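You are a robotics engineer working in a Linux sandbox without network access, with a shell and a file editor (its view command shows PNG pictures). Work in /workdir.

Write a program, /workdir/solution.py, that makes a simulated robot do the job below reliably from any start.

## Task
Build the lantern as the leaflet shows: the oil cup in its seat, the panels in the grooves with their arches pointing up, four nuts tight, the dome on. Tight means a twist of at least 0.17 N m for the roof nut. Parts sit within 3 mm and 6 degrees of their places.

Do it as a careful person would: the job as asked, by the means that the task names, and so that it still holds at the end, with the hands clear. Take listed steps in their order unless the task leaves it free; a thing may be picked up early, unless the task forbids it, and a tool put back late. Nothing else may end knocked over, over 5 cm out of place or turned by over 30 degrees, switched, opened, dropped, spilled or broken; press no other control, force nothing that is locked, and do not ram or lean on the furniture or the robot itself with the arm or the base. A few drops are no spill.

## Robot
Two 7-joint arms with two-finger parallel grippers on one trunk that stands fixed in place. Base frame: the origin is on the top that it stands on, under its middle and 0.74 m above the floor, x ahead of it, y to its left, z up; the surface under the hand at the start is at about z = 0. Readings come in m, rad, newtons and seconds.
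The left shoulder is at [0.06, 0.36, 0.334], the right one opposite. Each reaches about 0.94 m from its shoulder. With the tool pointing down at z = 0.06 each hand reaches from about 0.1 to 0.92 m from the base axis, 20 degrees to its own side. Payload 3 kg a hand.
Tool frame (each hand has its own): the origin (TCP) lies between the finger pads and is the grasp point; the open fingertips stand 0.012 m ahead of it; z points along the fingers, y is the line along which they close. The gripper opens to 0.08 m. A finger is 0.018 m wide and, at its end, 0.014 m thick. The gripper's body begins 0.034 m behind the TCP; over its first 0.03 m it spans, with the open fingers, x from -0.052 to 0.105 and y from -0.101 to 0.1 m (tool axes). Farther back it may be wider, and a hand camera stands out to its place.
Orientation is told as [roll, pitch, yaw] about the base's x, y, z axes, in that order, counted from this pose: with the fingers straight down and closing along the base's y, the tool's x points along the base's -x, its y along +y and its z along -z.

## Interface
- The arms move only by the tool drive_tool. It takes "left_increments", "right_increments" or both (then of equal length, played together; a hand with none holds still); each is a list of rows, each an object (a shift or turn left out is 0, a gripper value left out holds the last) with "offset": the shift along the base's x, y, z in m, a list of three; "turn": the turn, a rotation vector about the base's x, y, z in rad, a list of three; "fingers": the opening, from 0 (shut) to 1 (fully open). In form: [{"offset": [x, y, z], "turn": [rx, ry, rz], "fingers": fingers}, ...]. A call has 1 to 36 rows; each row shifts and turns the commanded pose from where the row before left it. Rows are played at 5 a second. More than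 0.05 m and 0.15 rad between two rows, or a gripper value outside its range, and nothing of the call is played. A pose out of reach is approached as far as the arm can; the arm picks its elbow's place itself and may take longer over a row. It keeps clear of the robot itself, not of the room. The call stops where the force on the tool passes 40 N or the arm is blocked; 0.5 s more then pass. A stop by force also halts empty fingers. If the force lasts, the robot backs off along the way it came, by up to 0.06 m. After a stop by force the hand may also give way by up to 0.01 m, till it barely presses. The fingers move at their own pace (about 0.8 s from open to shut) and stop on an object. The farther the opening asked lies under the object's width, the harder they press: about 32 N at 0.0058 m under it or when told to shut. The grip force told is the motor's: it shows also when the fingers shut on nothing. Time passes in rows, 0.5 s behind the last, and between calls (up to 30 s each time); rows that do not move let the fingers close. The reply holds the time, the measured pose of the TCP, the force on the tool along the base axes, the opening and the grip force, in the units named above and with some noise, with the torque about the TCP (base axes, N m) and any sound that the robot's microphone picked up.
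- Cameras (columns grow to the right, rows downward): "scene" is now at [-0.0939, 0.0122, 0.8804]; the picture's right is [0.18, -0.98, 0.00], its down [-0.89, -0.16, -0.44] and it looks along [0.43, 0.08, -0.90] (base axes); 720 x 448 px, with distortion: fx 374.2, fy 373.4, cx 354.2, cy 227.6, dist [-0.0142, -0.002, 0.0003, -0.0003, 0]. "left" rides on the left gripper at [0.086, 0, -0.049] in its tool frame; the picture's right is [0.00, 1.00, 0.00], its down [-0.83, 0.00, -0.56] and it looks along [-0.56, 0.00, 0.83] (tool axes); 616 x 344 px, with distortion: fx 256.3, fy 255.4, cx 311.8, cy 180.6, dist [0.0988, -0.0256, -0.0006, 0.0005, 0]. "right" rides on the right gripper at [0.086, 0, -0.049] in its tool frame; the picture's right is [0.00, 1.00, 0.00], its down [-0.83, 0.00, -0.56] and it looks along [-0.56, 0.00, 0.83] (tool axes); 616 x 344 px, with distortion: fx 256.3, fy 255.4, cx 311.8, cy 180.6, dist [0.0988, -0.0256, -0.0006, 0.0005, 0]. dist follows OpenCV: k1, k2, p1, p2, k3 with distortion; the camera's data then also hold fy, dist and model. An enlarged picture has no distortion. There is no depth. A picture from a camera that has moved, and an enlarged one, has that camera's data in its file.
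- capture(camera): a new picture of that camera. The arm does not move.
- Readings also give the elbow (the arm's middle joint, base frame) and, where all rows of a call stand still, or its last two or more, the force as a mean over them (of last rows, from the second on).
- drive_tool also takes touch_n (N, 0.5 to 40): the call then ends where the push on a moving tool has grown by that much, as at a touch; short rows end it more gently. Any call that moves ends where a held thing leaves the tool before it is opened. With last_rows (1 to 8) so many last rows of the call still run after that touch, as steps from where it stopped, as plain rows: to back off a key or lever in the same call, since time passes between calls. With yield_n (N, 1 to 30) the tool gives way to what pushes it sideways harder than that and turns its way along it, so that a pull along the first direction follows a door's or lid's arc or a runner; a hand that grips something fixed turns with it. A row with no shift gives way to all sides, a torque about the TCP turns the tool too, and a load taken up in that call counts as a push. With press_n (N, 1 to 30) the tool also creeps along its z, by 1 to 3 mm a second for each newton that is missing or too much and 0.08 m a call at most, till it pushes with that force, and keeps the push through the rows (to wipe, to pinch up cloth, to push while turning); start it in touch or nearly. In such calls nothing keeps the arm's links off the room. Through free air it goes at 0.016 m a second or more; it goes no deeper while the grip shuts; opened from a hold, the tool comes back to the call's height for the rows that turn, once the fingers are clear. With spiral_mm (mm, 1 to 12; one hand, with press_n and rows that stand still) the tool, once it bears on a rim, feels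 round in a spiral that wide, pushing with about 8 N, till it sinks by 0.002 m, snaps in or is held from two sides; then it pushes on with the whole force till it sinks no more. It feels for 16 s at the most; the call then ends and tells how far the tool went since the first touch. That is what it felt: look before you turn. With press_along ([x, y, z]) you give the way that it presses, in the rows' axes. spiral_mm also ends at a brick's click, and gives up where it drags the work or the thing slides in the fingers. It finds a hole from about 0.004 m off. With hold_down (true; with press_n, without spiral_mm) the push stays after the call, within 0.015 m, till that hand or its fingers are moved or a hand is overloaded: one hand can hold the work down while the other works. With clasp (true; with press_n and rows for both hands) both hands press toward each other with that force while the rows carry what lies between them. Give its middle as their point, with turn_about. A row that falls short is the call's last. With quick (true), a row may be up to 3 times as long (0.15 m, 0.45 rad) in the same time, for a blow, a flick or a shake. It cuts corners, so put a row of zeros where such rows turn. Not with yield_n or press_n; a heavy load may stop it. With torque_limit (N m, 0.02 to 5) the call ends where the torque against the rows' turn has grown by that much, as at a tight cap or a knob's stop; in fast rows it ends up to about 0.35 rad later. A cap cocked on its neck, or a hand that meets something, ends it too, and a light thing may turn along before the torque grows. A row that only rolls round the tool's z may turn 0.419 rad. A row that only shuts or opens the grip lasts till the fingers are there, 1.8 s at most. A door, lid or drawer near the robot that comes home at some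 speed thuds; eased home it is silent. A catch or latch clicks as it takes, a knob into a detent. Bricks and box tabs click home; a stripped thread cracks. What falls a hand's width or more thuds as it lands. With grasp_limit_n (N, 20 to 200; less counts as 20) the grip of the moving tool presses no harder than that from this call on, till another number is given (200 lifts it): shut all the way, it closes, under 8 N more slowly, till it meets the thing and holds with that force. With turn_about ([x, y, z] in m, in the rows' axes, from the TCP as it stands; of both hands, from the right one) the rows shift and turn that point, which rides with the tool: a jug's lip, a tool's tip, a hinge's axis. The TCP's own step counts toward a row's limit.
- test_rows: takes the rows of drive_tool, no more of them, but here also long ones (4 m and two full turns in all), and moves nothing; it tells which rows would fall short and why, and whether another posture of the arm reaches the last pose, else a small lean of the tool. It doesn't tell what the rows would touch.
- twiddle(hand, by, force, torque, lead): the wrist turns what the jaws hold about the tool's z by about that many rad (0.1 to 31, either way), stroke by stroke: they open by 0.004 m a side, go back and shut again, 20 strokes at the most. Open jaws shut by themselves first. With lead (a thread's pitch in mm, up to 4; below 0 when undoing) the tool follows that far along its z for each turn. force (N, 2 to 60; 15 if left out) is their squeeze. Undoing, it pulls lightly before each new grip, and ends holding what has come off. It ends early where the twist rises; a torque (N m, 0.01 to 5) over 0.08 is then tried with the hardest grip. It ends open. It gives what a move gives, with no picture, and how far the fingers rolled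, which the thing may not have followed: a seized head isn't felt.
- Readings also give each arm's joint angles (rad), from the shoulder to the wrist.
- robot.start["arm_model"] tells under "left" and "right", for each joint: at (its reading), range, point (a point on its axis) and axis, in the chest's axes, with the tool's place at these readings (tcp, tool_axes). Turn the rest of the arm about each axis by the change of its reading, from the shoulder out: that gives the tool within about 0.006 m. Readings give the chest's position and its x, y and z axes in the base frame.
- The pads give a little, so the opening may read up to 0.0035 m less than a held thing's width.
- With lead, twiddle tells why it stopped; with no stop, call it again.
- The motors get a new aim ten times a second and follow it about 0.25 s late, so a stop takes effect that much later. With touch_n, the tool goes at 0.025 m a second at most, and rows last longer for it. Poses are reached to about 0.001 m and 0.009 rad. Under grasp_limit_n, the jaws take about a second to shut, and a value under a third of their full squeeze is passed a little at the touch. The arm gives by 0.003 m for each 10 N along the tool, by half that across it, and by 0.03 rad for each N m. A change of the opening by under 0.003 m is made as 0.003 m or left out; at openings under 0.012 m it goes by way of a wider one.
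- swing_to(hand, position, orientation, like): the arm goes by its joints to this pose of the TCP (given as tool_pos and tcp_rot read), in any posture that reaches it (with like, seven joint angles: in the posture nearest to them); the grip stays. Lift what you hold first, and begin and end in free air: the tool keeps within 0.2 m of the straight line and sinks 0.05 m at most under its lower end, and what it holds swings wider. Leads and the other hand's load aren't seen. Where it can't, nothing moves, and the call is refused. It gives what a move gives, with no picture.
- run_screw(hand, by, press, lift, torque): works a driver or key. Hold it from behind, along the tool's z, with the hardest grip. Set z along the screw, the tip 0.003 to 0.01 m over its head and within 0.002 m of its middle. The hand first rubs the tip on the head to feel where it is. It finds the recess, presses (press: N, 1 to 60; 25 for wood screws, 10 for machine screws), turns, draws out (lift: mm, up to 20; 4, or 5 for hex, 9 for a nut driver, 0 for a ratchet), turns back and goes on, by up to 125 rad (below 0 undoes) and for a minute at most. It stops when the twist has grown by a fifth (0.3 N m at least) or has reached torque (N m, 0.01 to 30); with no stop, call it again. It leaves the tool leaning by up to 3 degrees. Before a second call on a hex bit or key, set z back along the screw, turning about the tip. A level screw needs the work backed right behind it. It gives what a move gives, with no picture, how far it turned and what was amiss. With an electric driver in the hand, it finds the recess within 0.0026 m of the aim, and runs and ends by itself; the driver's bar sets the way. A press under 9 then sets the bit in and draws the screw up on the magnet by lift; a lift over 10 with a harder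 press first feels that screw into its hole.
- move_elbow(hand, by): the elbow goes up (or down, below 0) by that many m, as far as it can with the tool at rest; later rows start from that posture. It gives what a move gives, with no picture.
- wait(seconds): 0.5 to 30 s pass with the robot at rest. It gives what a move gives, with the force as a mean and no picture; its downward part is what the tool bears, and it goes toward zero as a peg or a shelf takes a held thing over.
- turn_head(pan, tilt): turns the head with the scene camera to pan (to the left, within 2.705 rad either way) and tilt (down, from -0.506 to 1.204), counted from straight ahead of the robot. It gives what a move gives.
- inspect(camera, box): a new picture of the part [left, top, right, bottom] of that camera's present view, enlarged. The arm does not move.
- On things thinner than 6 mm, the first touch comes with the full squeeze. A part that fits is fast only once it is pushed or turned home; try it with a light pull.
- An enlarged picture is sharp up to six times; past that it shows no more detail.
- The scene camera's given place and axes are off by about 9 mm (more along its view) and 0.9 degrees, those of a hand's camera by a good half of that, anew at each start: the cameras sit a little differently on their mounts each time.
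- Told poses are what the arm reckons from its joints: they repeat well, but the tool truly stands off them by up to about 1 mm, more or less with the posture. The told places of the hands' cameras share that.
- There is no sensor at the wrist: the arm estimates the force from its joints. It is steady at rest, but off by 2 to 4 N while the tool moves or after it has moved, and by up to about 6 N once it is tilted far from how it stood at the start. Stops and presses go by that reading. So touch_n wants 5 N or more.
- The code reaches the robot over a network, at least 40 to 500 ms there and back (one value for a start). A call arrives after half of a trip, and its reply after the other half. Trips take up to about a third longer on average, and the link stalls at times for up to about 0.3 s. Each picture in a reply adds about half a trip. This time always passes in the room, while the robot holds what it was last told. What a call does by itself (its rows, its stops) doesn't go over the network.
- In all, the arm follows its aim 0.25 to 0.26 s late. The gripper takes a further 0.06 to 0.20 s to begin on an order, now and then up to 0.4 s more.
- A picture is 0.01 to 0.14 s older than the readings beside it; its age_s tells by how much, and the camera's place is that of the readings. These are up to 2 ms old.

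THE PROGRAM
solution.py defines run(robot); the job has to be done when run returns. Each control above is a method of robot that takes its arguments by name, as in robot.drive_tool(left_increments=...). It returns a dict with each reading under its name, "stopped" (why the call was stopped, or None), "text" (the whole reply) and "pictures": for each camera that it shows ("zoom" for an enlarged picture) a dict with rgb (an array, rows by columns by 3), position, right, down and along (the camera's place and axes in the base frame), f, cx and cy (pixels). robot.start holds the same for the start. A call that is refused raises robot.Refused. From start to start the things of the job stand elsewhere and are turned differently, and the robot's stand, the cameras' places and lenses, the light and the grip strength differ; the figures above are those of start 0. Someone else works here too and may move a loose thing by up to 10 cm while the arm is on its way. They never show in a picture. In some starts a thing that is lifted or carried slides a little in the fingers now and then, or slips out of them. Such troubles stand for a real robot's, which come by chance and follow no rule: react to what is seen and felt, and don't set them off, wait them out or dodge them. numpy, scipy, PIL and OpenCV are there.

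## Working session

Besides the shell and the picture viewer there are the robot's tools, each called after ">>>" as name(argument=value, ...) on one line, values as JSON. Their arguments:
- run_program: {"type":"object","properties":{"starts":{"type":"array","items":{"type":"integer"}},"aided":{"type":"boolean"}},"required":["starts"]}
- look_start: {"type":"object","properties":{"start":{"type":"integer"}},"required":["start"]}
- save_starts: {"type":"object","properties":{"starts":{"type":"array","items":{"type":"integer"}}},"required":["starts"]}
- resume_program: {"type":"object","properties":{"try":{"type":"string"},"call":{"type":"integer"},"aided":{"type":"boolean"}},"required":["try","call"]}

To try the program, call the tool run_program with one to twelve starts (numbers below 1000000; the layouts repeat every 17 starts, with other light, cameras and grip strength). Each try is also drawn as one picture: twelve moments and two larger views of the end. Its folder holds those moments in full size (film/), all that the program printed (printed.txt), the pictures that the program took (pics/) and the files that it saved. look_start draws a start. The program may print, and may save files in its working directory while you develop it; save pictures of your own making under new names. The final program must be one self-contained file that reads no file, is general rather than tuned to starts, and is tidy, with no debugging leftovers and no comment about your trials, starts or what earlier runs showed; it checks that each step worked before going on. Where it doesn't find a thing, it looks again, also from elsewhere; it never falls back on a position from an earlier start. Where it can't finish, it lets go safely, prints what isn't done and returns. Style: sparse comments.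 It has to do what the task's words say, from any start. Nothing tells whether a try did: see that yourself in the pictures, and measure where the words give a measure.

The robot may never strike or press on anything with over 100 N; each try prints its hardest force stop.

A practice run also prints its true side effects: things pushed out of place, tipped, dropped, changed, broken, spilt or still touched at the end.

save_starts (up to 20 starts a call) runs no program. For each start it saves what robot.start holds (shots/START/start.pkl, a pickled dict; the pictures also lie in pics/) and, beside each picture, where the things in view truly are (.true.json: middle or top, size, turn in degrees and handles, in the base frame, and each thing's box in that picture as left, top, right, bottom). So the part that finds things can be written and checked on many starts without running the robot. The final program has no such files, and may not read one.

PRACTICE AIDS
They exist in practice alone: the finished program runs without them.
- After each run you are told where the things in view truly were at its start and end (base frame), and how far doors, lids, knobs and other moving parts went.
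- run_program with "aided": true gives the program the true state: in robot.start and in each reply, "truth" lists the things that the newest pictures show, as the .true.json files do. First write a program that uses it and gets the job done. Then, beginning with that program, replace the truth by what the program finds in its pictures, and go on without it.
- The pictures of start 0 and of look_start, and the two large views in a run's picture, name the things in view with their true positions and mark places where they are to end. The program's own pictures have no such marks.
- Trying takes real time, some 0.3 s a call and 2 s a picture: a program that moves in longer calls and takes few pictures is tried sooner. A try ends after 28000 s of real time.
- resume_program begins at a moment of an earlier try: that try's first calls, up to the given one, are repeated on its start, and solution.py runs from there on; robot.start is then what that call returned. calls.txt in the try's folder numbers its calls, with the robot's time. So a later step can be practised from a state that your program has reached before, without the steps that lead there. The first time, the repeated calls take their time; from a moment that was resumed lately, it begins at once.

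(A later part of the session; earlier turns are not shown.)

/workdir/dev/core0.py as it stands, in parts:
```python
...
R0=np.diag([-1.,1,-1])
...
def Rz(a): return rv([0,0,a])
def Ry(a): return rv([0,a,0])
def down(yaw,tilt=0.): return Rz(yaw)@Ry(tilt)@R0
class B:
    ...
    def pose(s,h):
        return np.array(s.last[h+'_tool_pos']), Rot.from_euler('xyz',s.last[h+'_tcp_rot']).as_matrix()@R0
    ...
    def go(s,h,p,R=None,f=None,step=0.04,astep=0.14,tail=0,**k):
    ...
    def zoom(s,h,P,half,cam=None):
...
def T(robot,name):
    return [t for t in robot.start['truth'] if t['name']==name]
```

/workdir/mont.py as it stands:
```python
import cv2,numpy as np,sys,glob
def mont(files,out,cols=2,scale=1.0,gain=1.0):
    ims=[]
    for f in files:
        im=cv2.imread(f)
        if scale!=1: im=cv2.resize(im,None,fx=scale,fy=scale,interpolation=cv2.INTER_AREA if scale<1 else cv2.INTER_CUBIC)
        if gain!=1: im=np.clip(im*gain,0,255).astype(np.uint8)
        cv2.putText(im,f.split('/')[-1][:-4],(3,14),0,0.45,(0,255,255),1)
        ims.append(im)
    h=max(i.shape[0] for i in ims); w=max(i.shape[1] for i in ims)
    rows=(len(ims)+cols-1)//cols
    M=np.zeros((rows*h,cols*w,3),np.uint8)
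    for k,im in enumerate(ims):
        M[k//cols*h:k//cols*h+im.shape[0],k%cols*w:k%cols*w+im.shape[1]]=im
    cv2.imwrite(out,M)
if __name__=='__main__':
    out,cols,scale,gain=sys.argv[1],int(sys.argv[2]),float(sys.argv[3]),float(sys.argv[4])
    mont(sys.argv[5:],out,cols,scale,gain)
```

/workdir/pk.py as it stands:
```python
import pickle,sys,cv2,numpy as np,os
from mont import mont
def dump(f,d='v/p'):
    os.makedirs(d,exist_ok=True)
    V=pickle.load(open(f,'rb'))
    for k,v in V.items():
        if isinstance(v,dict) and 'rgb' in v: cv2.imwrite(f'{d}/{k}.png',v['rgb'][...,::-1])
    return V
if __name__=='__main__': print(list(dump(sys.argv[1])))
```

View /workdir/v/a.png

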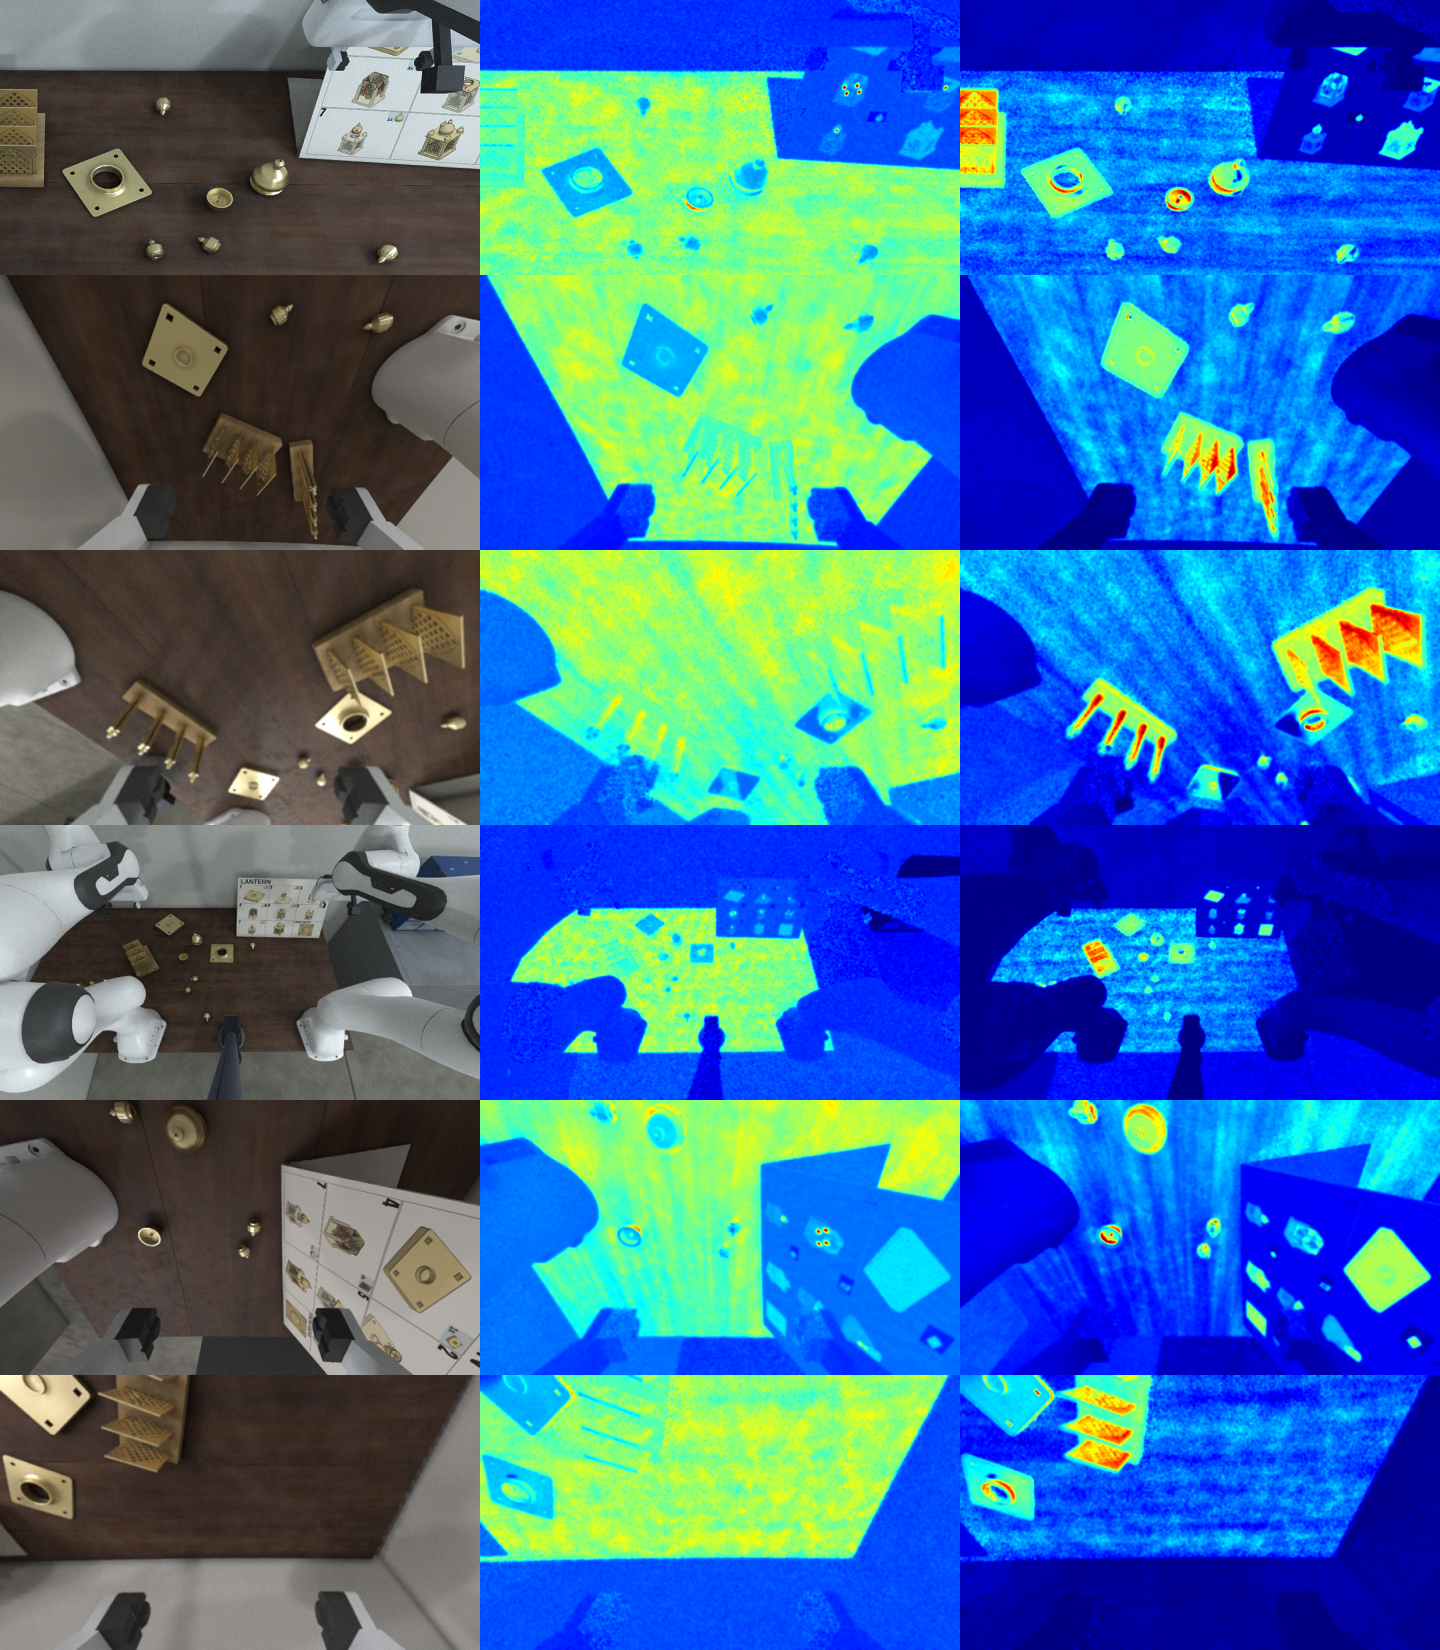

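```bash
cd /workdir; cat > dev/e6.py <<'EOF'
import pickle
np.set_printoptions(precision=4,suppress=True,linewidth=150)
def run(robot):
    b=B(robot); out={}
    oc=b.call
    def call(n,**k):
        r=oc(n,**k); b.cur=r; return r
    b.call=call
    def st(tag,h):
        r=b.last; print(tag,r['t'],r[h+'_tool_pos'],r[h+'_tcp_rot'],'F',r[h+'_contact_force'],'T',r[h+'_wrist_torque'],'o',r[h+'_opening'],r[h+'_grasp_force'],'q7',r[h+'_joint angles'][6],{k:v for k,v in b.cur.items() if k not in robot.start and 'joints allow' not in k and 'mean' not in k and k!='truth'})
    def z(name,h,P,half):
        r=b.zoom(h,P,half); out[name]=dict(r['pictures']['zoom'],pose=b.pose('right')); return r
    def tr(name,h='right'):
        r=robot.capture(camera=h); L=[t for t in r['truth'] if t['name']==name]; p=b.pose(h)[0]
        t=min(L,key=lambda t:np.linalg.norm((t['centre']-p)[:2])); print('   truth',t); return t
    C=lambda n,i=0: np.array(T(robot,n)[i]['centre'])
    def fing(h,f): b.call('drive_tool',**{h+'_increments':[{'fingers':f}]})
    def show(name,below,half,tilt=0):
        b.go('right',[.4,-.1,.22],down(np.pi/2,tilt))
        z(name+'_own','right',[.4,-.1,.22-below],max(half,.03))
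        b.go('left',[.4,.07,.22-below+.006],Rz(-np.pi/2)@Ry(-.97)@R0)
        z(name,'left',[.4,-.1,.22-below],half)
        b.go('left',[.4,.3,.3],Rz(-np.pi/2)@Ry(-.5)@R0)
    b.go('left',[.4,.3,.3],down(-np.pi/2))
    b.go('right',[.33,-.12,.25],down(2.0)); b.go('right',[.3,-.12,.25],down(2.9,-.4)); robot.capture(camera='right'); b.go('right',[.33,-.12,.25],down(1.5))
    p=C('lantern dome'); p[2]=.066; R=down(np.pi/2)
    b.go('right',[.33,p[1],.2],R,f=.5); b.go('right',p+[0,0,.03],R); b.go('right',p,R,step=.015); fing('right',0); st('dome','right')
    b.go('right',[.33,p[1],.2],R); show('dome',.027,.045)
    b.go('right',[.33,p[1],.2],R); b.go('right',p+[0,0,.01],R); b.go('right',p,R,touch_n=8); fing('right',.5); b.go('right',[.33,p[1],.2],R)
    # nut
    c=C('roof nut',1); a=np.radians(148); n=np.array([np.cos(a),np.sin(a),0])
    G=np.array([.375,-.227,0])+Rz(a)@[-.004,.001,.0122]
    R=down(a-np.pi,np.radians(-32)); p=G-R[:,2]*.006
    b.go('right',p+[0,0,.1],down(a-np.pi),f=.55); b.go('right',p+[0,0,.03],R); b.go('right',p,R,touch_n=7,step=.005); st('at nut','right'); fing('right',0); st('nut grip','right')
    b.go('right',p+[0,0,.1],R); tr('roof nut')
    R=down(np.pi/2,np.radians(52)); G=np.array([.36,-.27,.0145]); p=G-R[:,2]*.006
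    b.go('right',p+[0,0,.1],R); b.go('right',p+[0,0,.01],R); b.go('right',p+[0,0,-.004],R,touch_n=6,step=.003); st('stand %s'%p,'right'); tr('roof nut')
    fing('right',.55); b.go('right',p+[0,0,.07],R); b.go('right',[.36,-.27,.1],down(np.pi/2)); t=tr('roof nut'); z('stood','right',t['centre'],.03)
    p=np.array([*t['centre'][:2],.0165])
    for yaw in (np.pi/2,0):
        b.go('right',p+[0,0,.04],down(yaw),f=.5); b.go('right',p,step=.01); fing('right',0); st('top grip','right')
        if yaw: fing('right',.5); b.go('right',p+[0,0,.04])
    b.go('right',p+[0,0,.2]); show('nut',.0,.022,-.0); show('nut2',.0,.022,.7)
    b.go('right',[.4,-.3,.25],down(0))
    # base
    for i in range(2):
        t=tr('lantern base','left') if i else T(robot,'lantern base')[0]
        p=np.array([*t['centre'][:2],.026]); b.go('left',p+[0,0,.18],down(0),f=.55) if not i else 0; b.go('left',p+[0,0,.03],down(0))
    b.go('left',p,step=.005,touch_n=7); st('ring','left'); fing('left',0); st('ring grip','left'); print(b.call('wait',seconds=.5)['left_mean force'])
    b.go('left',p+[0,0,.015],step=.005); print(b.call('wait',seconds=.5)['left_mean force']); st('up','left')
    q=np.array([.33,-.08,.026])+[0,0,0]; b.go('left',q+[0,0,.015],step=.02); b.go('left',q,step=.005,touch_n=8); st('down','left'); fing('left',.35); b.go('left',q+[0,0,.02]); b.go('left',q+[0,0,.15]); t=tr('lantern base','left')
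    R=down(np.radians(3)); p=np.array([.2149,.1199,.097])
    b.go('left',[.3,.1,.2]); b.go('left',p+[0,0,.06],R,f=.35); b.go('left',p,R,step=.02); fing('left',0); b.go('left',p+[0,0,.14],R)
    a=np.radians(t['yaw']); hole=np.array([*t['centre'][:2],0])+Rz(a)@[-.041,.041,0]; R=down(a+np.pi/2)
    b.go('left',hole+[0,0,.24],R); b.go('left',hole+[0,0,.11],R); b.go('left',hole+[0,0,.11],R); b.go('left',hole+[0,0,.09],R,touch_n=8,step=.004); st('post','left')
    if b.pose('left')[0][2]>.095: b.call('drive_tool',left_increments=[{}]*8,press_n=10,spiral_mm=3); st('spiral','left')
    fing('left',.35); b.go('left',hole+[0,0,.2]); b.go('left',[.4,.35,.3],down(0))
    b.go('right',hole+[0,0,.2],down(0)); t=tr('grooved post'); p=np.array([*t['centre'][:2],.117+.0165])
    b.go('right',p+[0,0,.005]); b.go('right',p+[0,0,.003]); z('pre','right',p-[0,0,.015],.025)
    b.go('right',p+[0,0,-.012],touch_n=6,step=.003); st('nut touch','right'); tr('roof nut'); z('on','right',p-[0,0,.015],.025)
    pickle.dump(out,open('views.pkl','wb'))
    for i in range(3):
        try: b.call('twiddle',hand='right',by=[1.5,6,31][i],lead=1.,torque=.22); st('twiddle','right'); tr('roof nut')
        except robot.Refused as e: print('refused',e)
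EOF
cat dev/core0.py dev/e6.py > solution.py
```

```text
(no output)
```

>>> run_program(starts=[2], aided=true)

```text
start 2: the program ran to its end; ended at 139 s after 96 calls; force stops 0; side effects: none; picture: runs/008_start2/film.png
truly, at the start (base frame, m): lantern base middle [0.37, 0.021, 0.009], turned -120.0 degrees; oil cup middle [0.232, 0.004, 0.013], turned -139.0 degrees; lantern roof middle [0.147, -0.131, 0.009], turned 147.0 degrees; grooved post middle [0.207, 0.276, 0.064], turned -87.0 degrees; pierced panel middle [0.399, 0.226, 0.052], turned -101.0 degrees; grooved post middle [0.21, 0.224, 0.064], turned -87.0 degrees; pierced panel middle [0.438, 0.219, 0.052], turned -101.0 degrees; grooved post middle [0.213, 0.172, 0.064], turned -87.0 degrees; pierced panel middle [0.478, 0.211, 0.052], turned -101.0 degrees; grooved post middle [0.215, 0.12, 0.064], turned -87.0 degrees; pierced panel middle [0.517, 0.203, 0.052], turned -101.0 degrees; lantern dome middle [0.261, -0.355, 0.039], turned 115.0 degrees; roof nut middle [0.439, -0.155, 0.012], turned -175.0 degrees; roof nut middle [0.375, -0.227, 0.012], turned 148.0 degrees; roof nut middle [0.25, -0.445, 0.012], turned -139.0 degrees; roof nut middle [0.259, -0.171, 0.012], turned -44.0 degrees
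truly, at the end (base frame, m): lantern base middle [0.331, -0.08, 0.009], turned -123.0 degrees; oil cup middle [0.232, 0.004, 0.013], turned -139.0 degrees; lantern roof middle [0.147, -0.131, 0.009], turned 147.0 degrees; grooved post middle [0.207, 0.276, 0.064], turned -87.0 degrees; pierced panel middle [0.399, 0.226, 0.052], turned -101.0 degrees; grooved post middle [0.21, 0.224, 0.064], turned -87.0 degrees; pierced panel middle [0.438, 0.219, 0.052], turned -101.0 degrees; grooved post middle [0.213, 0.173, 0.064], turned -87.0 degrees; pierced panel middle [0.478, 0.211, 0.052], turned -101.0 degrees; grooved post middle [0.387, -0.068, 0.06], turned -123.0 degrees; pierced panel middle [0.517, 0.203, 0.052], turned -101.0 degrees; lantern dome middle [0.261, -0.355, 0.039], turned 115.0 degrees; roof nut middle [0.442, -0.175, 0.012], turned -84.0 degrees; roof nut middle [0.375, -0.141, 0.011], turned 114.0 degrees; roof nut middle [0.25, -0.445, 0.012], turned -139.0 degrees; roof nut middle [0.259, -0.171, 0.012], turned -44.0 degrees
T [0.05, -0.03, 0.17] o 0.0294 41.4 q7 1.391 {}
STOP stopped in row 1 (left hand): the held thing left the tool; the commanded pose is now the measured one
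   truth {'name': 'lantern base', 'centre': [0.33, -0.08, 0.009], 'size': [0.11, 0.11, 0.018], 'yaw': -123.0, 'tilt': 0, 'foot_top_z': [0.0, 0.018]}
STOP stopped in row 6 (left hand): the force on the tool changed by as much as was asked; the commanded pose now lies on the row's line, as far along as the tool got
post 115.0 [0.3868, -0.0678, 0.0932] [0.0, 0.003, -0.576] F [-0.2, 0.7, -0.9] T [0.03, 0.12, 0.03] o 0.0139 41.1 q7 0.742 {'stopped in row 6 (left hand)': "the force on the tool changed by as much as was asked; the commanded pose now lies on the row's line, as far along as the tool got"}
   truth {'name': 'grooved post', 'centre': [0.388, -0.068, 0.06], 'size': [0.014, 0.014, 0.115], 'yaw': -123.0, 'tilt': 0, 'foot_top_z': [0.002, 0.117]}
STOP stopped in row 4 (right hand): the force on the tool changed by as much as was asked; the commanded pose now lies on the row's line, as far along as the tool got
nut touch 125.3 [0.3882, -0.0677, 0.1334] [-0.002, 0.002, -0.004] F [-1.0, 0.7, -1.0] T [-0.05, -0.08, 0.07] o 0.0259 40.9 q7 0.492 {'stopped in row 4 (right hand)': "the force on the tool changed by as much as was asked; the commanded pose now lies on the row's line, as far along as the tool got"}
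   truth {'name': 'roof nut', 'centre': [0.387, -0.066, 0.129], 'size': [0.025, 0.025, 0.033], 'yaw': 70.0, 'tilt': 90, 'foot_top_z': [0.112, 0.146]}
twiddle 132.4 [0.3884, -0.0677, 0.1332] [0.002, 0.002, -1.503] F [-0.1, 1.0, 1.7] T [-0.06, -0.02, -0.36] o 0.0413 0.1 q7 2.047 {'heard': 'thud', 'fingers rolled': 1.501, 'strokes': 2}
   truth {'name': 'roof nut', 'centre': [0.375, -0.141, 0.011], 'size': [0.025, 0.025, 0.033], 'yaw': 114.0, 'tilt': 123, 'foot_top_z': [-0.013, 0.034]}
twiddle 136.1 [0.3884, -0.0677, 0.1331] [0.002, 0.002, -1.503] F [-0.2, 1.1, 1.6] T [-0.06, -0.03, -0.37] o 0.0 4.1 q7 2.046 {'fingers rolled': 0.0, 'strokes': 0}
   truth {'name': 'roof nut', 'centre': [0.375, -0.141, 0.011], 'size': [0.025, 0.025, 0.033], 'yaw': 114.0, 'tilt': 123, 'foot_top_z': [-0.013, 0.034]}
twiddle 138.4 [0.3884, -0.0677, 0.1331] [0.002, 0.002, -1.503] F [0.0, 1.0, 1.5] T [-0.04, -0.02, -0.37] o 0.0 3.3 q7 2.046 {'fingers rolled': 0.0, 'strokes': 0}
   truth {'name': 'roof nut', 'centre': [0.375, -0.141, 0.011], 'size': [0.025, 0.025, 0.033], 'yaw': 114.0, 'tilt': 123, 'foot_top_z': [-0.013, 0.034]}
```

```bash
cd /workdir; cat runs/008_start2/printed.txt | cut -c1-900 | head -100; cat dev/e6.py; cat dev/core0.py
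```

```text
dome 16.4 [0.323, -0.355, 0.1878] [0.005, -0.002, 1.576] F [-0.4, 0.6, -0.3] T [-0.02, 0.14, -0.2] o 0.0 31.9 q7 -0.838 {}
STOP stopped in row 7 (right hand): the force on the tool changed by as much as was asked; the commanded pose now lies on the row's line, as far along as the tool got
at nut 38.7 [0.375, -0.2286, 0.0237] [-0.002, -0.553, -0.555] F [0.4, -1.9, 1.1] T [0.32, 0.36, -0.01] o 0.044 0.1 q7 1.915 {'stopped in row 7 (right hand)': "the force on the tool changed by as much as was asked; the commanded pose now lies on the row's line, as far along as the tool got"}
nut grip 39.9 [0.3747, -0.2286, 0.0238] [0.002, -0.555, -0.558] F [0.4, -1.4, 3.0] T [0.31, 0.46, -0.25] o 0.0 19.9 q7 1.918 {}
   truth {'name': 'roof nut', 'centre': [0.321, -0.204, 0.012], 'size': [0.025, 0.025, 0.033], 'yaw': 73.0, 'tilt': 93, 'foot_top_z': [-0.005, 0.029]}
STOP stopped in row 5 (right hand): the force on the tool changed by as much as was asked; the commanded pose now lies on the row's line, as far along as the tool got
stand [ 0.36   -0.2653  0.0182] 48.6 [0.3599, -0.2658, 0.0148] [-0.005, 0.908, 1.566] F [2.5, -2.5, 2.9] T [0.27, 0.37, -0.51] o 0.0 20.3 q7 0.131 {'stopped in row 5 (right hand)': "the force on the tool changed by as much as was asked; the commanded pose now lies on the row's line, as far along as the tool got"}
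   truth {'name': 'roof nut', 'centre': [0.321, -0.204, 0.012], 'size': [0.025, 0.025, 0.033], 'yaw': 73.0, 'tilt': 93, 'foot_top_z': [-0.005, 0.029]}
   truth {'name': 'roof nut', 'centre': [0.321, -0.204, 0.012], 'size': [0.025, 0.025, 0.033], 'yaw': 73.0, 'tilt': 93, 'foot_top_z': [-0.005, 0.029]}
top grip 58.2 [0.3212, -0.2036, 0.0167] [0.0, 0.004, 1.571] F [0.5, -0.6, -0.4] T [0.1, 0.1, -0.16] o 0.0334 41.6 q7 0.054 {}
top grip 66.0 [0.321, -0.2034, 0.0167] [0.0, 0.002, -0.003] F [0.4, -1.1, -0.7] T [0.04, 0.16, -0.14] o 0.0259 41.2 q7 1.635 {}
   truth {'name': 'lantern base', 'centre': [0.37, 0.021, 0.009], 'size': [0.11, 0.11, 0.018], 'yaw': -120.0, 'tilt': 0, 'foot_top_z': [0.0, 0.018]}
ring 90.8 [0.3703, 0.0212, 0.026] [0.0, -0.001, -0.005] F [-0.3, -0.5, 0.1] T [0.28, 0.02, 0.07] o 0.044 0.2 q7 1.239 {}
ring grip 92.0 [0.3702, 0.0214, 0.0259] [0.0, -0.001, -0.005] F [0.0, 0.5, 0.5] T [0.33, 0.02, -0.05] o 0.0301 41.0 q7 1.239 {}
[-0.23, 0.48, 0.46]
[0.76, 1.09, -11.56]
up 95.5 [0.3698, 0.0218, 0.0412] [0.0, -0.001, -0.005] F [0.8, 1.0, -11.6] T [0.06, -0.05, 0.04] o 0.0296 41.1 q7 1.204 {}
down 98.6 [0.3303, -0.0801, 0.0271] [0.0, -0.001, -0.005] F [0.7, 0.4, -10.0] T [0.05, -0.03, 0.17] o 0.0294 41.4 q7 1.391 {}
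STOP stopped in row 1 (left hand): the held thing left the tool; the commanded pose is now the measured one
   truth {'name': 'lantern base', 'centre': [0.33, -0.08, 0.009], 'size': [0.11, 0.11, 0.018], 'yaw': -123.0, 'tilt': 0, 'foot_top_z': [0.0, 0.018]}
STOP stopped in row 6 (left hand): the force on the tool changed by as much as was asked; the commanded pose now lies on the row's line, as far along as the tool got
post 115.0 [0.3868, -0.0678, 0.0932] [0.0, 0.003, -0.576] F [-0.2, 0.7, -0.9] T [0.03, 0.12, 0.03] o 0.0139 41.1 q7 0.742 {'stopped in row 6 (left hand)': "the force on the tool changed by as much as was asked; the commanded pose now lies on the row's line, as far along as the tool got"}
   truth {'name': 'grooved post', 'centre': [0.388, -0.068, 0.06], 'size': [0.014, 0.014, 0.115], 'yaw': -123.0, 'tilt': 0, 'foot_top_z': [0.002, 0.117]}
STOP stopped in row 4 (right hand): the force on the tool changed by as much as was asked; the commanded pose now lies on the row's line, as far along as the tool got
nut touch 125.3 [0.3882, -0.0677, 0.1334] [-0.002, 0.002, -0.004] F [-1.0, 0.7, -1.0] T [-0.05, -0.08, 0.07] o 0.0259 40.9 q7 0.492 {'stopped in row 4 (right hand)': "the force on the tool changed by as much as was asked; the commanded pose now lies on the row's line, as far along as the tool got"}
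   truth {'name': 'roof nut', 'centre': [0.387, -0.066, 0.129], 'size': [0.025, 0.025, 0.033], 'yaw': 70.0, 'tilt': 90, 'foot_top_z': [0.112, 0.146]}
twiddle 132.4 [0.3884, -0.0677, 0.1332] [0.002, 0.002, -1.503] F [-0.1, 1.0, 1.7] T [-0.06, -0.02, -0.36] o 0.0413 0.1 q7 2.047 {'heard': 'thud', 'fingers rolled': 1.501, 'strokes': 2}
   truth {'name': 'roof nut', 'centre': [0.375, -0.141, 0.011], 'size': [0.025, 0.025, 0.033], 'yaw': 114.0, 'tilt': 123, 'foot_top_z': [-0.013, 0.034]}
twiddle 136.1 [0.3884, -0.0677, 0.1331] [0.002, 0.002, -1.503] F [-0.2, 1.1, 1.6] T [-0.06, -0.03, -0.37] o 0.0 4.1 q7 2.046 {'fingers rolled': 0.0, 'strokes': 0}
   truth {'name': 'roof nut', 'centre': [0.375, -0.141, 0.011], 'size': [0.025, 0.025, 0.033], 'yaw': 114.0, 'tilt': 123, 'foot_top_z': [-0.013, 0.034]}
twiddle 138.4 [0.3884, -0.0677, 0.1331] [0.002, 0.002, -1.503] F [0.0, 1.0, 1.5] T [-0.04, -0.02, -0.37] o 0.0 3.3 q7 2.046 {'fingers rolled': 0.0, 'strokes': 0}
   truth {'name': 'roof nut', 'centre': [0.375, -0.141, 0.011], 'size': [0.025, 0.025, 0.033], 'yaw': 114.0, 'tilt': 123, 'foot_top_z': [-0.013, 0.034]}
import pickle
np.set_printoptions(precision=4,suppress=True,linewidth=150)
def run(robot):
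    b=B(robot); out={}
    oc=b.call
    def call(n,**k):
        r=oc(n,**k); b.cur=r; return r
    b.call=call
    def st(tag,h):
        r=b.last; print(tag,r['t'],r[h+'_tool_pos'],r[h+'_tcp_rot'],'F',r[h+'_contact_force'],'T',r[h+'_wrist_torque'],'o',r[h+'_opening'],r[h+'_grasp_force'],'q7',r[h+'_joint angles'][6],{k:v for k,v in b.cur.items() if k not in robot.start and 'joints allow' not in k and 'mean' not in k and k!='truth'})
    def z(name,h,P,half):
        r=b.zoom(h,P,half); out[name]=dict(r['pictures']['zoom'],pose=b.pose('right')); return r
    def tr(name,h='right'):
        r=robot.capture(camera=h); L=[t for t in r['truth'] if t['name']==name]; p=b.pose(h)[0]
        t=min(L,key=lambda t:np.linalg.norm((t['centre']-p)[:2])); print('   truth',t); return t
    C=lambda n,i=0: np.array(T(robot,n)[i]['centre'])
    def fing(h,f): b.call('drive_tool',**{h+'_increments':[{'fingers':f}]})
    def show(name,below,half,tilt=0):
        b.go('right',[.4,-.1,.22],down(np.pi/2,tilt))
        z(name+'_own','right',[.4,-.1,.22-below],max(half,.03))
        b.go('left',[.4,.07,.22-below+.006],Rz(-np.pi/2)@Ry(-.97)@R0)
        z(name,'left',[.4,-.1,.22-below],half)
        b.go('left',[.4,.3,.3],Rz(-np.pi/2)@Ry(-.5)@R0)
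    b.go('left',[.4,.3,.3],down(-np.pi/2))
    b.go('right',[.33,-.12,.25],down(2.0)); b.go('right',[.3,-.12,.25],down(2.9,-.4)); robot.capture(camera='right'); b.go('right',[.33,-.12,.25],down(1.5))
    p=C('lantern dome'); p[2]=.066; R=down(np.pi/2)
    b.go('right',[.33,p[1],.2],R,f=.5); b.go('right',p+[0,0,.03],R); b.go('right',p,R,step=.015); fing('right',0); st('dome','right')
    b.go('right',[.33,p[1],.2],R); show('dome',.027,.045)
    b.go('right',[.33,p[1],.2],R); b.go('right',p+[0,0,.01],R); b.go('right',p,R,touch_n=8); fing('right',.5); b.go('right',[.33,p[1],.2],R)
    # nut
    c=C('roof nut',1); a=np.radians(148); n=np.array([np.cos(a),np.sin(a),0])
    G=np.array([.375,-.227,0])+Rz(a)@[-.004,.001,.0122]
    R=down(a-np.pi,np.radians(-32)); p=G-R[:,2]*.006
    b.go('right',p+[0,0,.1],down(a-np.pi),f=.55); b.go('right',p+[0,0,.03],R); b.go('right',p,R,touch_n=7,step=.005); st('at nut','right'); fing('right',0); st('nut grip','right')
    b.go('right',p+[0,0,.1],R); tr('roof nut')
    R=down(np.pi/2,np.radians(52)); G=np.array([.36,-.27,.0145]); p=G-R[:,2]*.006
    b.go('right',p+[0,0,.1],R); b.go('right',p+[0,0,.01],R); b.go('right',p+[0,0,-.004],R,touch_n=6,step=.003); st('stand %s'%p,'right'); tr('roof nut')
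    fing('right',.55); b.go('right',p+[0,0,.07],R); b.go('right',[.36,-.27,.1],down(np.pi/2)); t=tr('roof nut'); z('stood','right',t['centre'],.03)
    p=np.array([*t['centre'][:2],.0165])
    for yaw in (np.pi/2,0):
        b.go('right',p+[0,0,.04],down(yaw),f=.5); b.go('right',p,step=.01); fing('right',0); st('top grip','right')
        if yaw: fing('right',.5); b.go('right',p+[0,0,.04])
    b.go('right',p+[0,0,.2]); show('nut',.0,.022,-.0); show('nut2',.0,.022,.7)
    b.go('right',[.4,-.3,.25],down(0))
    # base
    for i in range(2):
        t=tr('lantern base','left') if i else T(robot,'lantern base')[0]
        p=np.array([*t['centre'][:2],.026]); b.go('left',p+[0,0,.18],down(0),f=.55) if not i else 0; b.go('left',p+[0,0,.03],down(0))
    b.go('left',p,step=.005,touch_n=7); st('ring','left'); fing('left',0); st('ring grip','left'); print(b.call('wait',seconds=.5)['left_mean force'])
    b.go('left',p+[0,0,.015],step=.005); print(b.call('wait',seconds=.5)['left_mean force']); st('up','left')
    q=np.array([.33,-.08,.026])+[0,0,0]; b.go('left',q+[0,0,.015],step=.02); b.go('left',q,step=.005,touch_n=8); st('down','left'); fing('left',.35); b.go('left',q+[0,0,.02]); b.go('left',q+[0,0,.15]); t=tr('lantern base','left')
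    R=down(np.radians(3)); p=np.array([.2149,.1199,.097])
    b.go('left',[.3,.1,.2]); b.go('left',p+[0,0,.06],R,f=.35); b.go('left',p,R,step=.02); fing('left',0); b.go('left',p+[0,0,.14],R)
    a=np.radians(t['yaw']); hole=np.array([*t['centre'][:2],0])+Rz(a)@[-.041,.041,0]; R=down(a+np.pi/2)
    b.go('left',hole+[0,0,.24],R); b.go('left',hole+[0,0,.11],R); b.go('left',hole+[0,0,.11],R); b.go('left',hole+[0,0,.09],R,touch_n=8,step=.004); st('post','left')
    if b.pose('left')[0][2]>.095: b.call('drive_tool',left_increments=[{}]*8,press_n=10,spiral_mm=3); st('spiral','left')
    fing('left',.35); b.go('left',hole+[0,0,.2]); b.go('left',[.4,.35,.3],down(0))
    b.go('right',hole+[0,0,.2],down(0)); t=tr('grooved post'); p=np.array([*t['centre'][:2],.117+.0165])
    b.go('right',p+[0,0,.005]); b.go('right',p+[0,0,.003]); z('pre','right',p-[0,0,.015],.025)
    b.go('right',p+[0,0,-.012],touch_n=6,step=.003); st('nut touch','right'); tr('roof nut'); z('on','right',p-[0,0,.015],.025)
    pickle.dump(out,open('views.pkl','wb'))
    for i in range(3):
        try: b.call('twiddle',hand='right',by=[1.5,6,31][i],lead=1.,torque=.22); st('twiddle','right'); tr('roof nut')
        except robot.Refused as e: print('refused',e)
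import numpy as np, time, json
from scipy.spatial.transform import Rotation as Rot
R0=np.diag([-1.,1,-1])
def rv(v): return Rot.from_rotvec(v).as_matrix()
def Rz(a): return rv([0,0,a])
def Ry(a): return rv([0,a,0])
def down(yaw,tilt=0.): return Rz(yaw)@Ry(tilt)@R0
class B:
    def __init__(s,robot):
        s.r=robot; s.last=robot.start
    def pose(s,h):
        return np.array(s.last[h+'_tool_pos']), Rot.from_euler('xyz',s.last[h+'_tcp_rot']).as_matrix()@R0
    def call(s,name,**k):
        r=getattr(s.r,name)(**k)
        if 'left_tool_pos' in r or 'right_tool_pos' in r: s.last={**s.last,**r}
        return r
    def go(s,h,p,R=None,f=None,step=0.04,astep=0.14,tail=0,**k):
        p0,Ra=s.pose(h)
        if R is None: R=Ra
        d=np.array(p)-p0; w=Rot.from_matrix(R@Ra.T).as_rotvec()
        n=int(max(1,np.ceil(np.linalg.norm(d)/step),np.ceil(np.linalg.norm(w)/astep)))
        rows=[{'offset':list(d/n),'turn':list(w/n)} for i in range(n)]+[{} for i in range(tail)]
        if f is not None: rows[0]['fingers']=f
        for i in range(0,len(rows),36):
            r=s.call('drive_tool',**{h+'_increments':rows[i:i+36]},**k)
            if r['stopped']: print('STOP',r['stopped']); break
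        return r
    def zoom(s,h,P,half,cam=None):
        c=s.r.capture(camera=cam or h)['pictures'][cam or h] if False else None
        p,R=s.pose(h)
        pic=s.r.start['pictures'][h]
        Rc=R@np.array([[0,-.827,-.562],[1,0,0],[0,-.562,.827]]); pc=p+R@[.086,0,-.049]
        q=Rc.T@(np.array(P)-pc); x=q[:2]/q[2]; r2=x@x; x=x*(1+pic['dist'][0]*r2+pic['dist'][1]*r2*r2)
        u,v=pic['f']*x[0]+pic['cx'],pic['fy']*x[1]+pic['cy']; hw=half/np.linalg.norm(q)*pic['f']
        box=[max(0,u-hw),max(0,v-hw),min(616,u+hw),min(344,v+hw)]
        return s.r.inspect(camera=h,box=[int(round(b)) for b in box])
def T(robot,name):
    return [t for t in robot.start['truth'] if t['name']==name]
```

```bash
cd /workdir; python3 pk.py runs/008_start2/views.pkl; ls v/p runs/008_start2 runs/008_start2/pics runs/008_start2/film; cat dev/vis0.py
```

```text
['dome_own', 'dome', 'stood', 'nut_own', 'nut', 'nut2_own', 'nut2', 'pre', 'on']
runs/008_start2:
calls.txt
film
film.png
pics
printed.txt
solution.py
views.pkl

runs/008_start2/film:
00_0s.png
01_14s.png
02_26s.png
03_40s.png
04_51s.png
05_63s.png
06_76s.png
07_89s.png
08_100s.png
09_111s.png
10_124s.png
11_139s.png

runs/008_start2/pics:
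000_left.json
000_left.png
000_right.json
000_right.png
000_scene.json
000_scene.png
005_right.json
005_right.png
015_zoom.json
015_zoom.png
017_zoom.json
017_zoom.png
032_right.json
032_right.png
037_right.json
037_right.png
042_right.json
042_right.png
043_zoom.json
043_zoom.png
057_zoom.json
057_zoom.png
059_zoom.json
059_zoom.png
063_zoom.json
063_zoom.png
065_zoom.json
065_zoom.png
071_left.json
071_left.png
086_left.json
086_left.png
103_right.json
103_right.png
107_zoom.json
107_zoom.png
109_right.json
109_right.png
110_zoom.json
110_zoom.png
113_right.json
113_right.png
115_right.json
115_right.png
117_right.json
117_right.png

v/p:
Lbase0.png
Lbase1.png
Lbase2.png
Lbase3.png
Lbase4.png
Lbase5.png
Lpanel0.png
Lpanel1.png
Lpanel2.png
Lpost0.png
Lpost1.png
Lpost2.png
Lpost3.png
Rbase0.png
Rbase1.png
Rbase2.png
Rbase3.png
Rcup0.png
Rcup1.png
Rdome0.png
Rnut0.png
Rnut1.png
Rroof0.png
Rroof1.png
cup.png
cup_own.png
dome.png
dome_own.png
hand_back.png
hand_front.png
hand_side.png
held0.png
held1.png
ins0.png
ins1.png
ins2.png
left0.png
left1.png
left2.png
nut.png
nut2.png
nut2_own.png
nut_own.png
on.png
panel.png
panel2.png
panel_own.png
pre.png
right0.png
right1.png
roof.png
roof_own.png
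scene.png
side.png
stood.png
tile0.png
tile1.png
tile2.png
tile3.png
import numpy as np, cv2, pickle
from scipy.spatial.transform import Rotation as Rot
from scipy.optimize import least_squares
from scipy.ndimage import map_coordinates
def rv(v): return Rot.from_rotvec(v).as_matrix()
def Rz(a): return rv([0,0,a])
class View:
    def __init__(s,pic,fix=np.zeros(6)):
        s.pic=pic; s.rgb=pic['rgb']; s.f=np.array([pic['f'],pic.get('fy',pic['f'])]); s.c=np.array([pic['cx'],pic['cy']])-.5
        s.dist=np.array(pic.get('dist',np.zeros(5)))
        s.R0=Rot.from_matrix(np.column_stack([pic['right'],pic['down'],pic['along']])).as_matrix(); s.p0=np.array(pic['position'])
        s.img=cv2.GaussianBlur(s.rgb.astype(np.float32),(0,0),0.7); s.set(fix)
    def set(s,fix):
        s.R=s.R0@rv(fix[3:6]); s.p=s.p0+s.R0@fix[:3]; return s
    def proj(s,P):
        q=(np.asarray(P)-s.p)@s.R; x=q[...,:2]/q[...,2:]
        r2=(x**2).sum(-1,keepdims=True); x=x*(1+s.dist[0]*r2+s.dist[1]*r2*r2)
        return x*s.f+s.c
    def ray(s,uv):
        x=(np.asarray(uv,float)-s.c)/s.f; y=x
        for _ in range(6):
            r2=(y**2).sum(-1,keepdims=True); y=x/(1+s.dist[0]*r2+s.dist[1]*r2*r2)
        return np.concatenate([y,np.ones_like(y[...,:1])],-1)@s.R.T
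    def at(s,uv,z):
        d=s.ray(uv); return s.p+d*((z-s.p[2])/d[...,2:])
def seg(a,b,n):
    a,b=np.array(a,float),np.array(b,float); t=(np.arange(n)[:,None]+.5)/n
    return a+(b-a)*t,np.tile((b-a)/np.linalg.norm(b-a),(n,1))
def circ(c,r,n):
    a=np.arange(n)*2*np.pi/n; z=0*a
    return np.array(c)+r*np.c_[np.cos(a),np.sin(a),z],np.c_[-np.sin(a),np.cos(a),z]
def cat(L): return np.vstack([l[0] for l in L]),np.vstack([l[1] for l in L])
def square(c,h,n,inset):
    L=[]
    for k in range(4):
        R=Rz(k*np.pi/2); L.append(seg(c+R@[h,-h+inset,0],c+R@[h,h-inset,0],n))
    return cat(L)
def find_edges(v,P,T,w,pol=0):
    uv=v.proj(P); t=v.proj(P+1e-4*T)-uv; t/=np.linalg.norm(t,axis=1,keepdims=True); n=np.c_[t[:,1],-t[:,0]]
    s=np.arange(-w-1,w+1.01,.5)
    prof=0
    for o in(-1,0,1):
        g=(uv[:,None]+n[:,None]*s[None,:,None]+t[:,None]*o).astype(np.float32)
        prof=prof+cv2.remap(v.img,g[...,0],g[...,1],cv2.INTER_LINEAR)/3
    d=prof[:,2:]-prof[:,:-2]; g=np.linalg.norm(d,axis=2); s=s[1:-1]
    k=np.argmax(g[:,1:-1],1)+1; i=np.arange(len(k))
    a,b,c=g[i,k-1],g[i,k],g[i,k+1]; off=s[k]+.5*np.clip(.5*(a-c)/np.minimum(a-2*b+c,-1e-6),-1,1)
    H,W=v.rgb.shape[:2]
    ok=(b>6)&(b>=a)&(b>=c)&(uv[:,0]>3)&(uv[:,0]<W-4)&(uv[:,1]>3)&(uv[:,1]<H-4)
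    return uv+n*off[:,None],n,ok
def draw(v,P,scale=2,col=(255,0,0),im=None):
    if im is None: im=cv2.resize(v.rgb,None,fx=scale,fy=scale,interpolation=cv2.INTER_CUBIC)
    for u in v.proj(P):
        if np.all(np.abs(u)<5000): cv2.circle(im,tuple(((u+.5)*scale*16-8).astype(int)),14,col,-1,cv2.LINE_AA,4)
    return im
def save(im,f): cv2.imwrite(f,im[...,::-1])
```

```bash
cd /workdir; python3 mont.py v/a.png 3 1 1 v/p/dome.png v/p/dome_own.png v/p/stood.png v/p/nut.png v/p/nut2.png v/p/nut_own.png v/p/pre.png v/p/on.png runs/008_start2/pics/005_right.png
```

```text
(no output)
```

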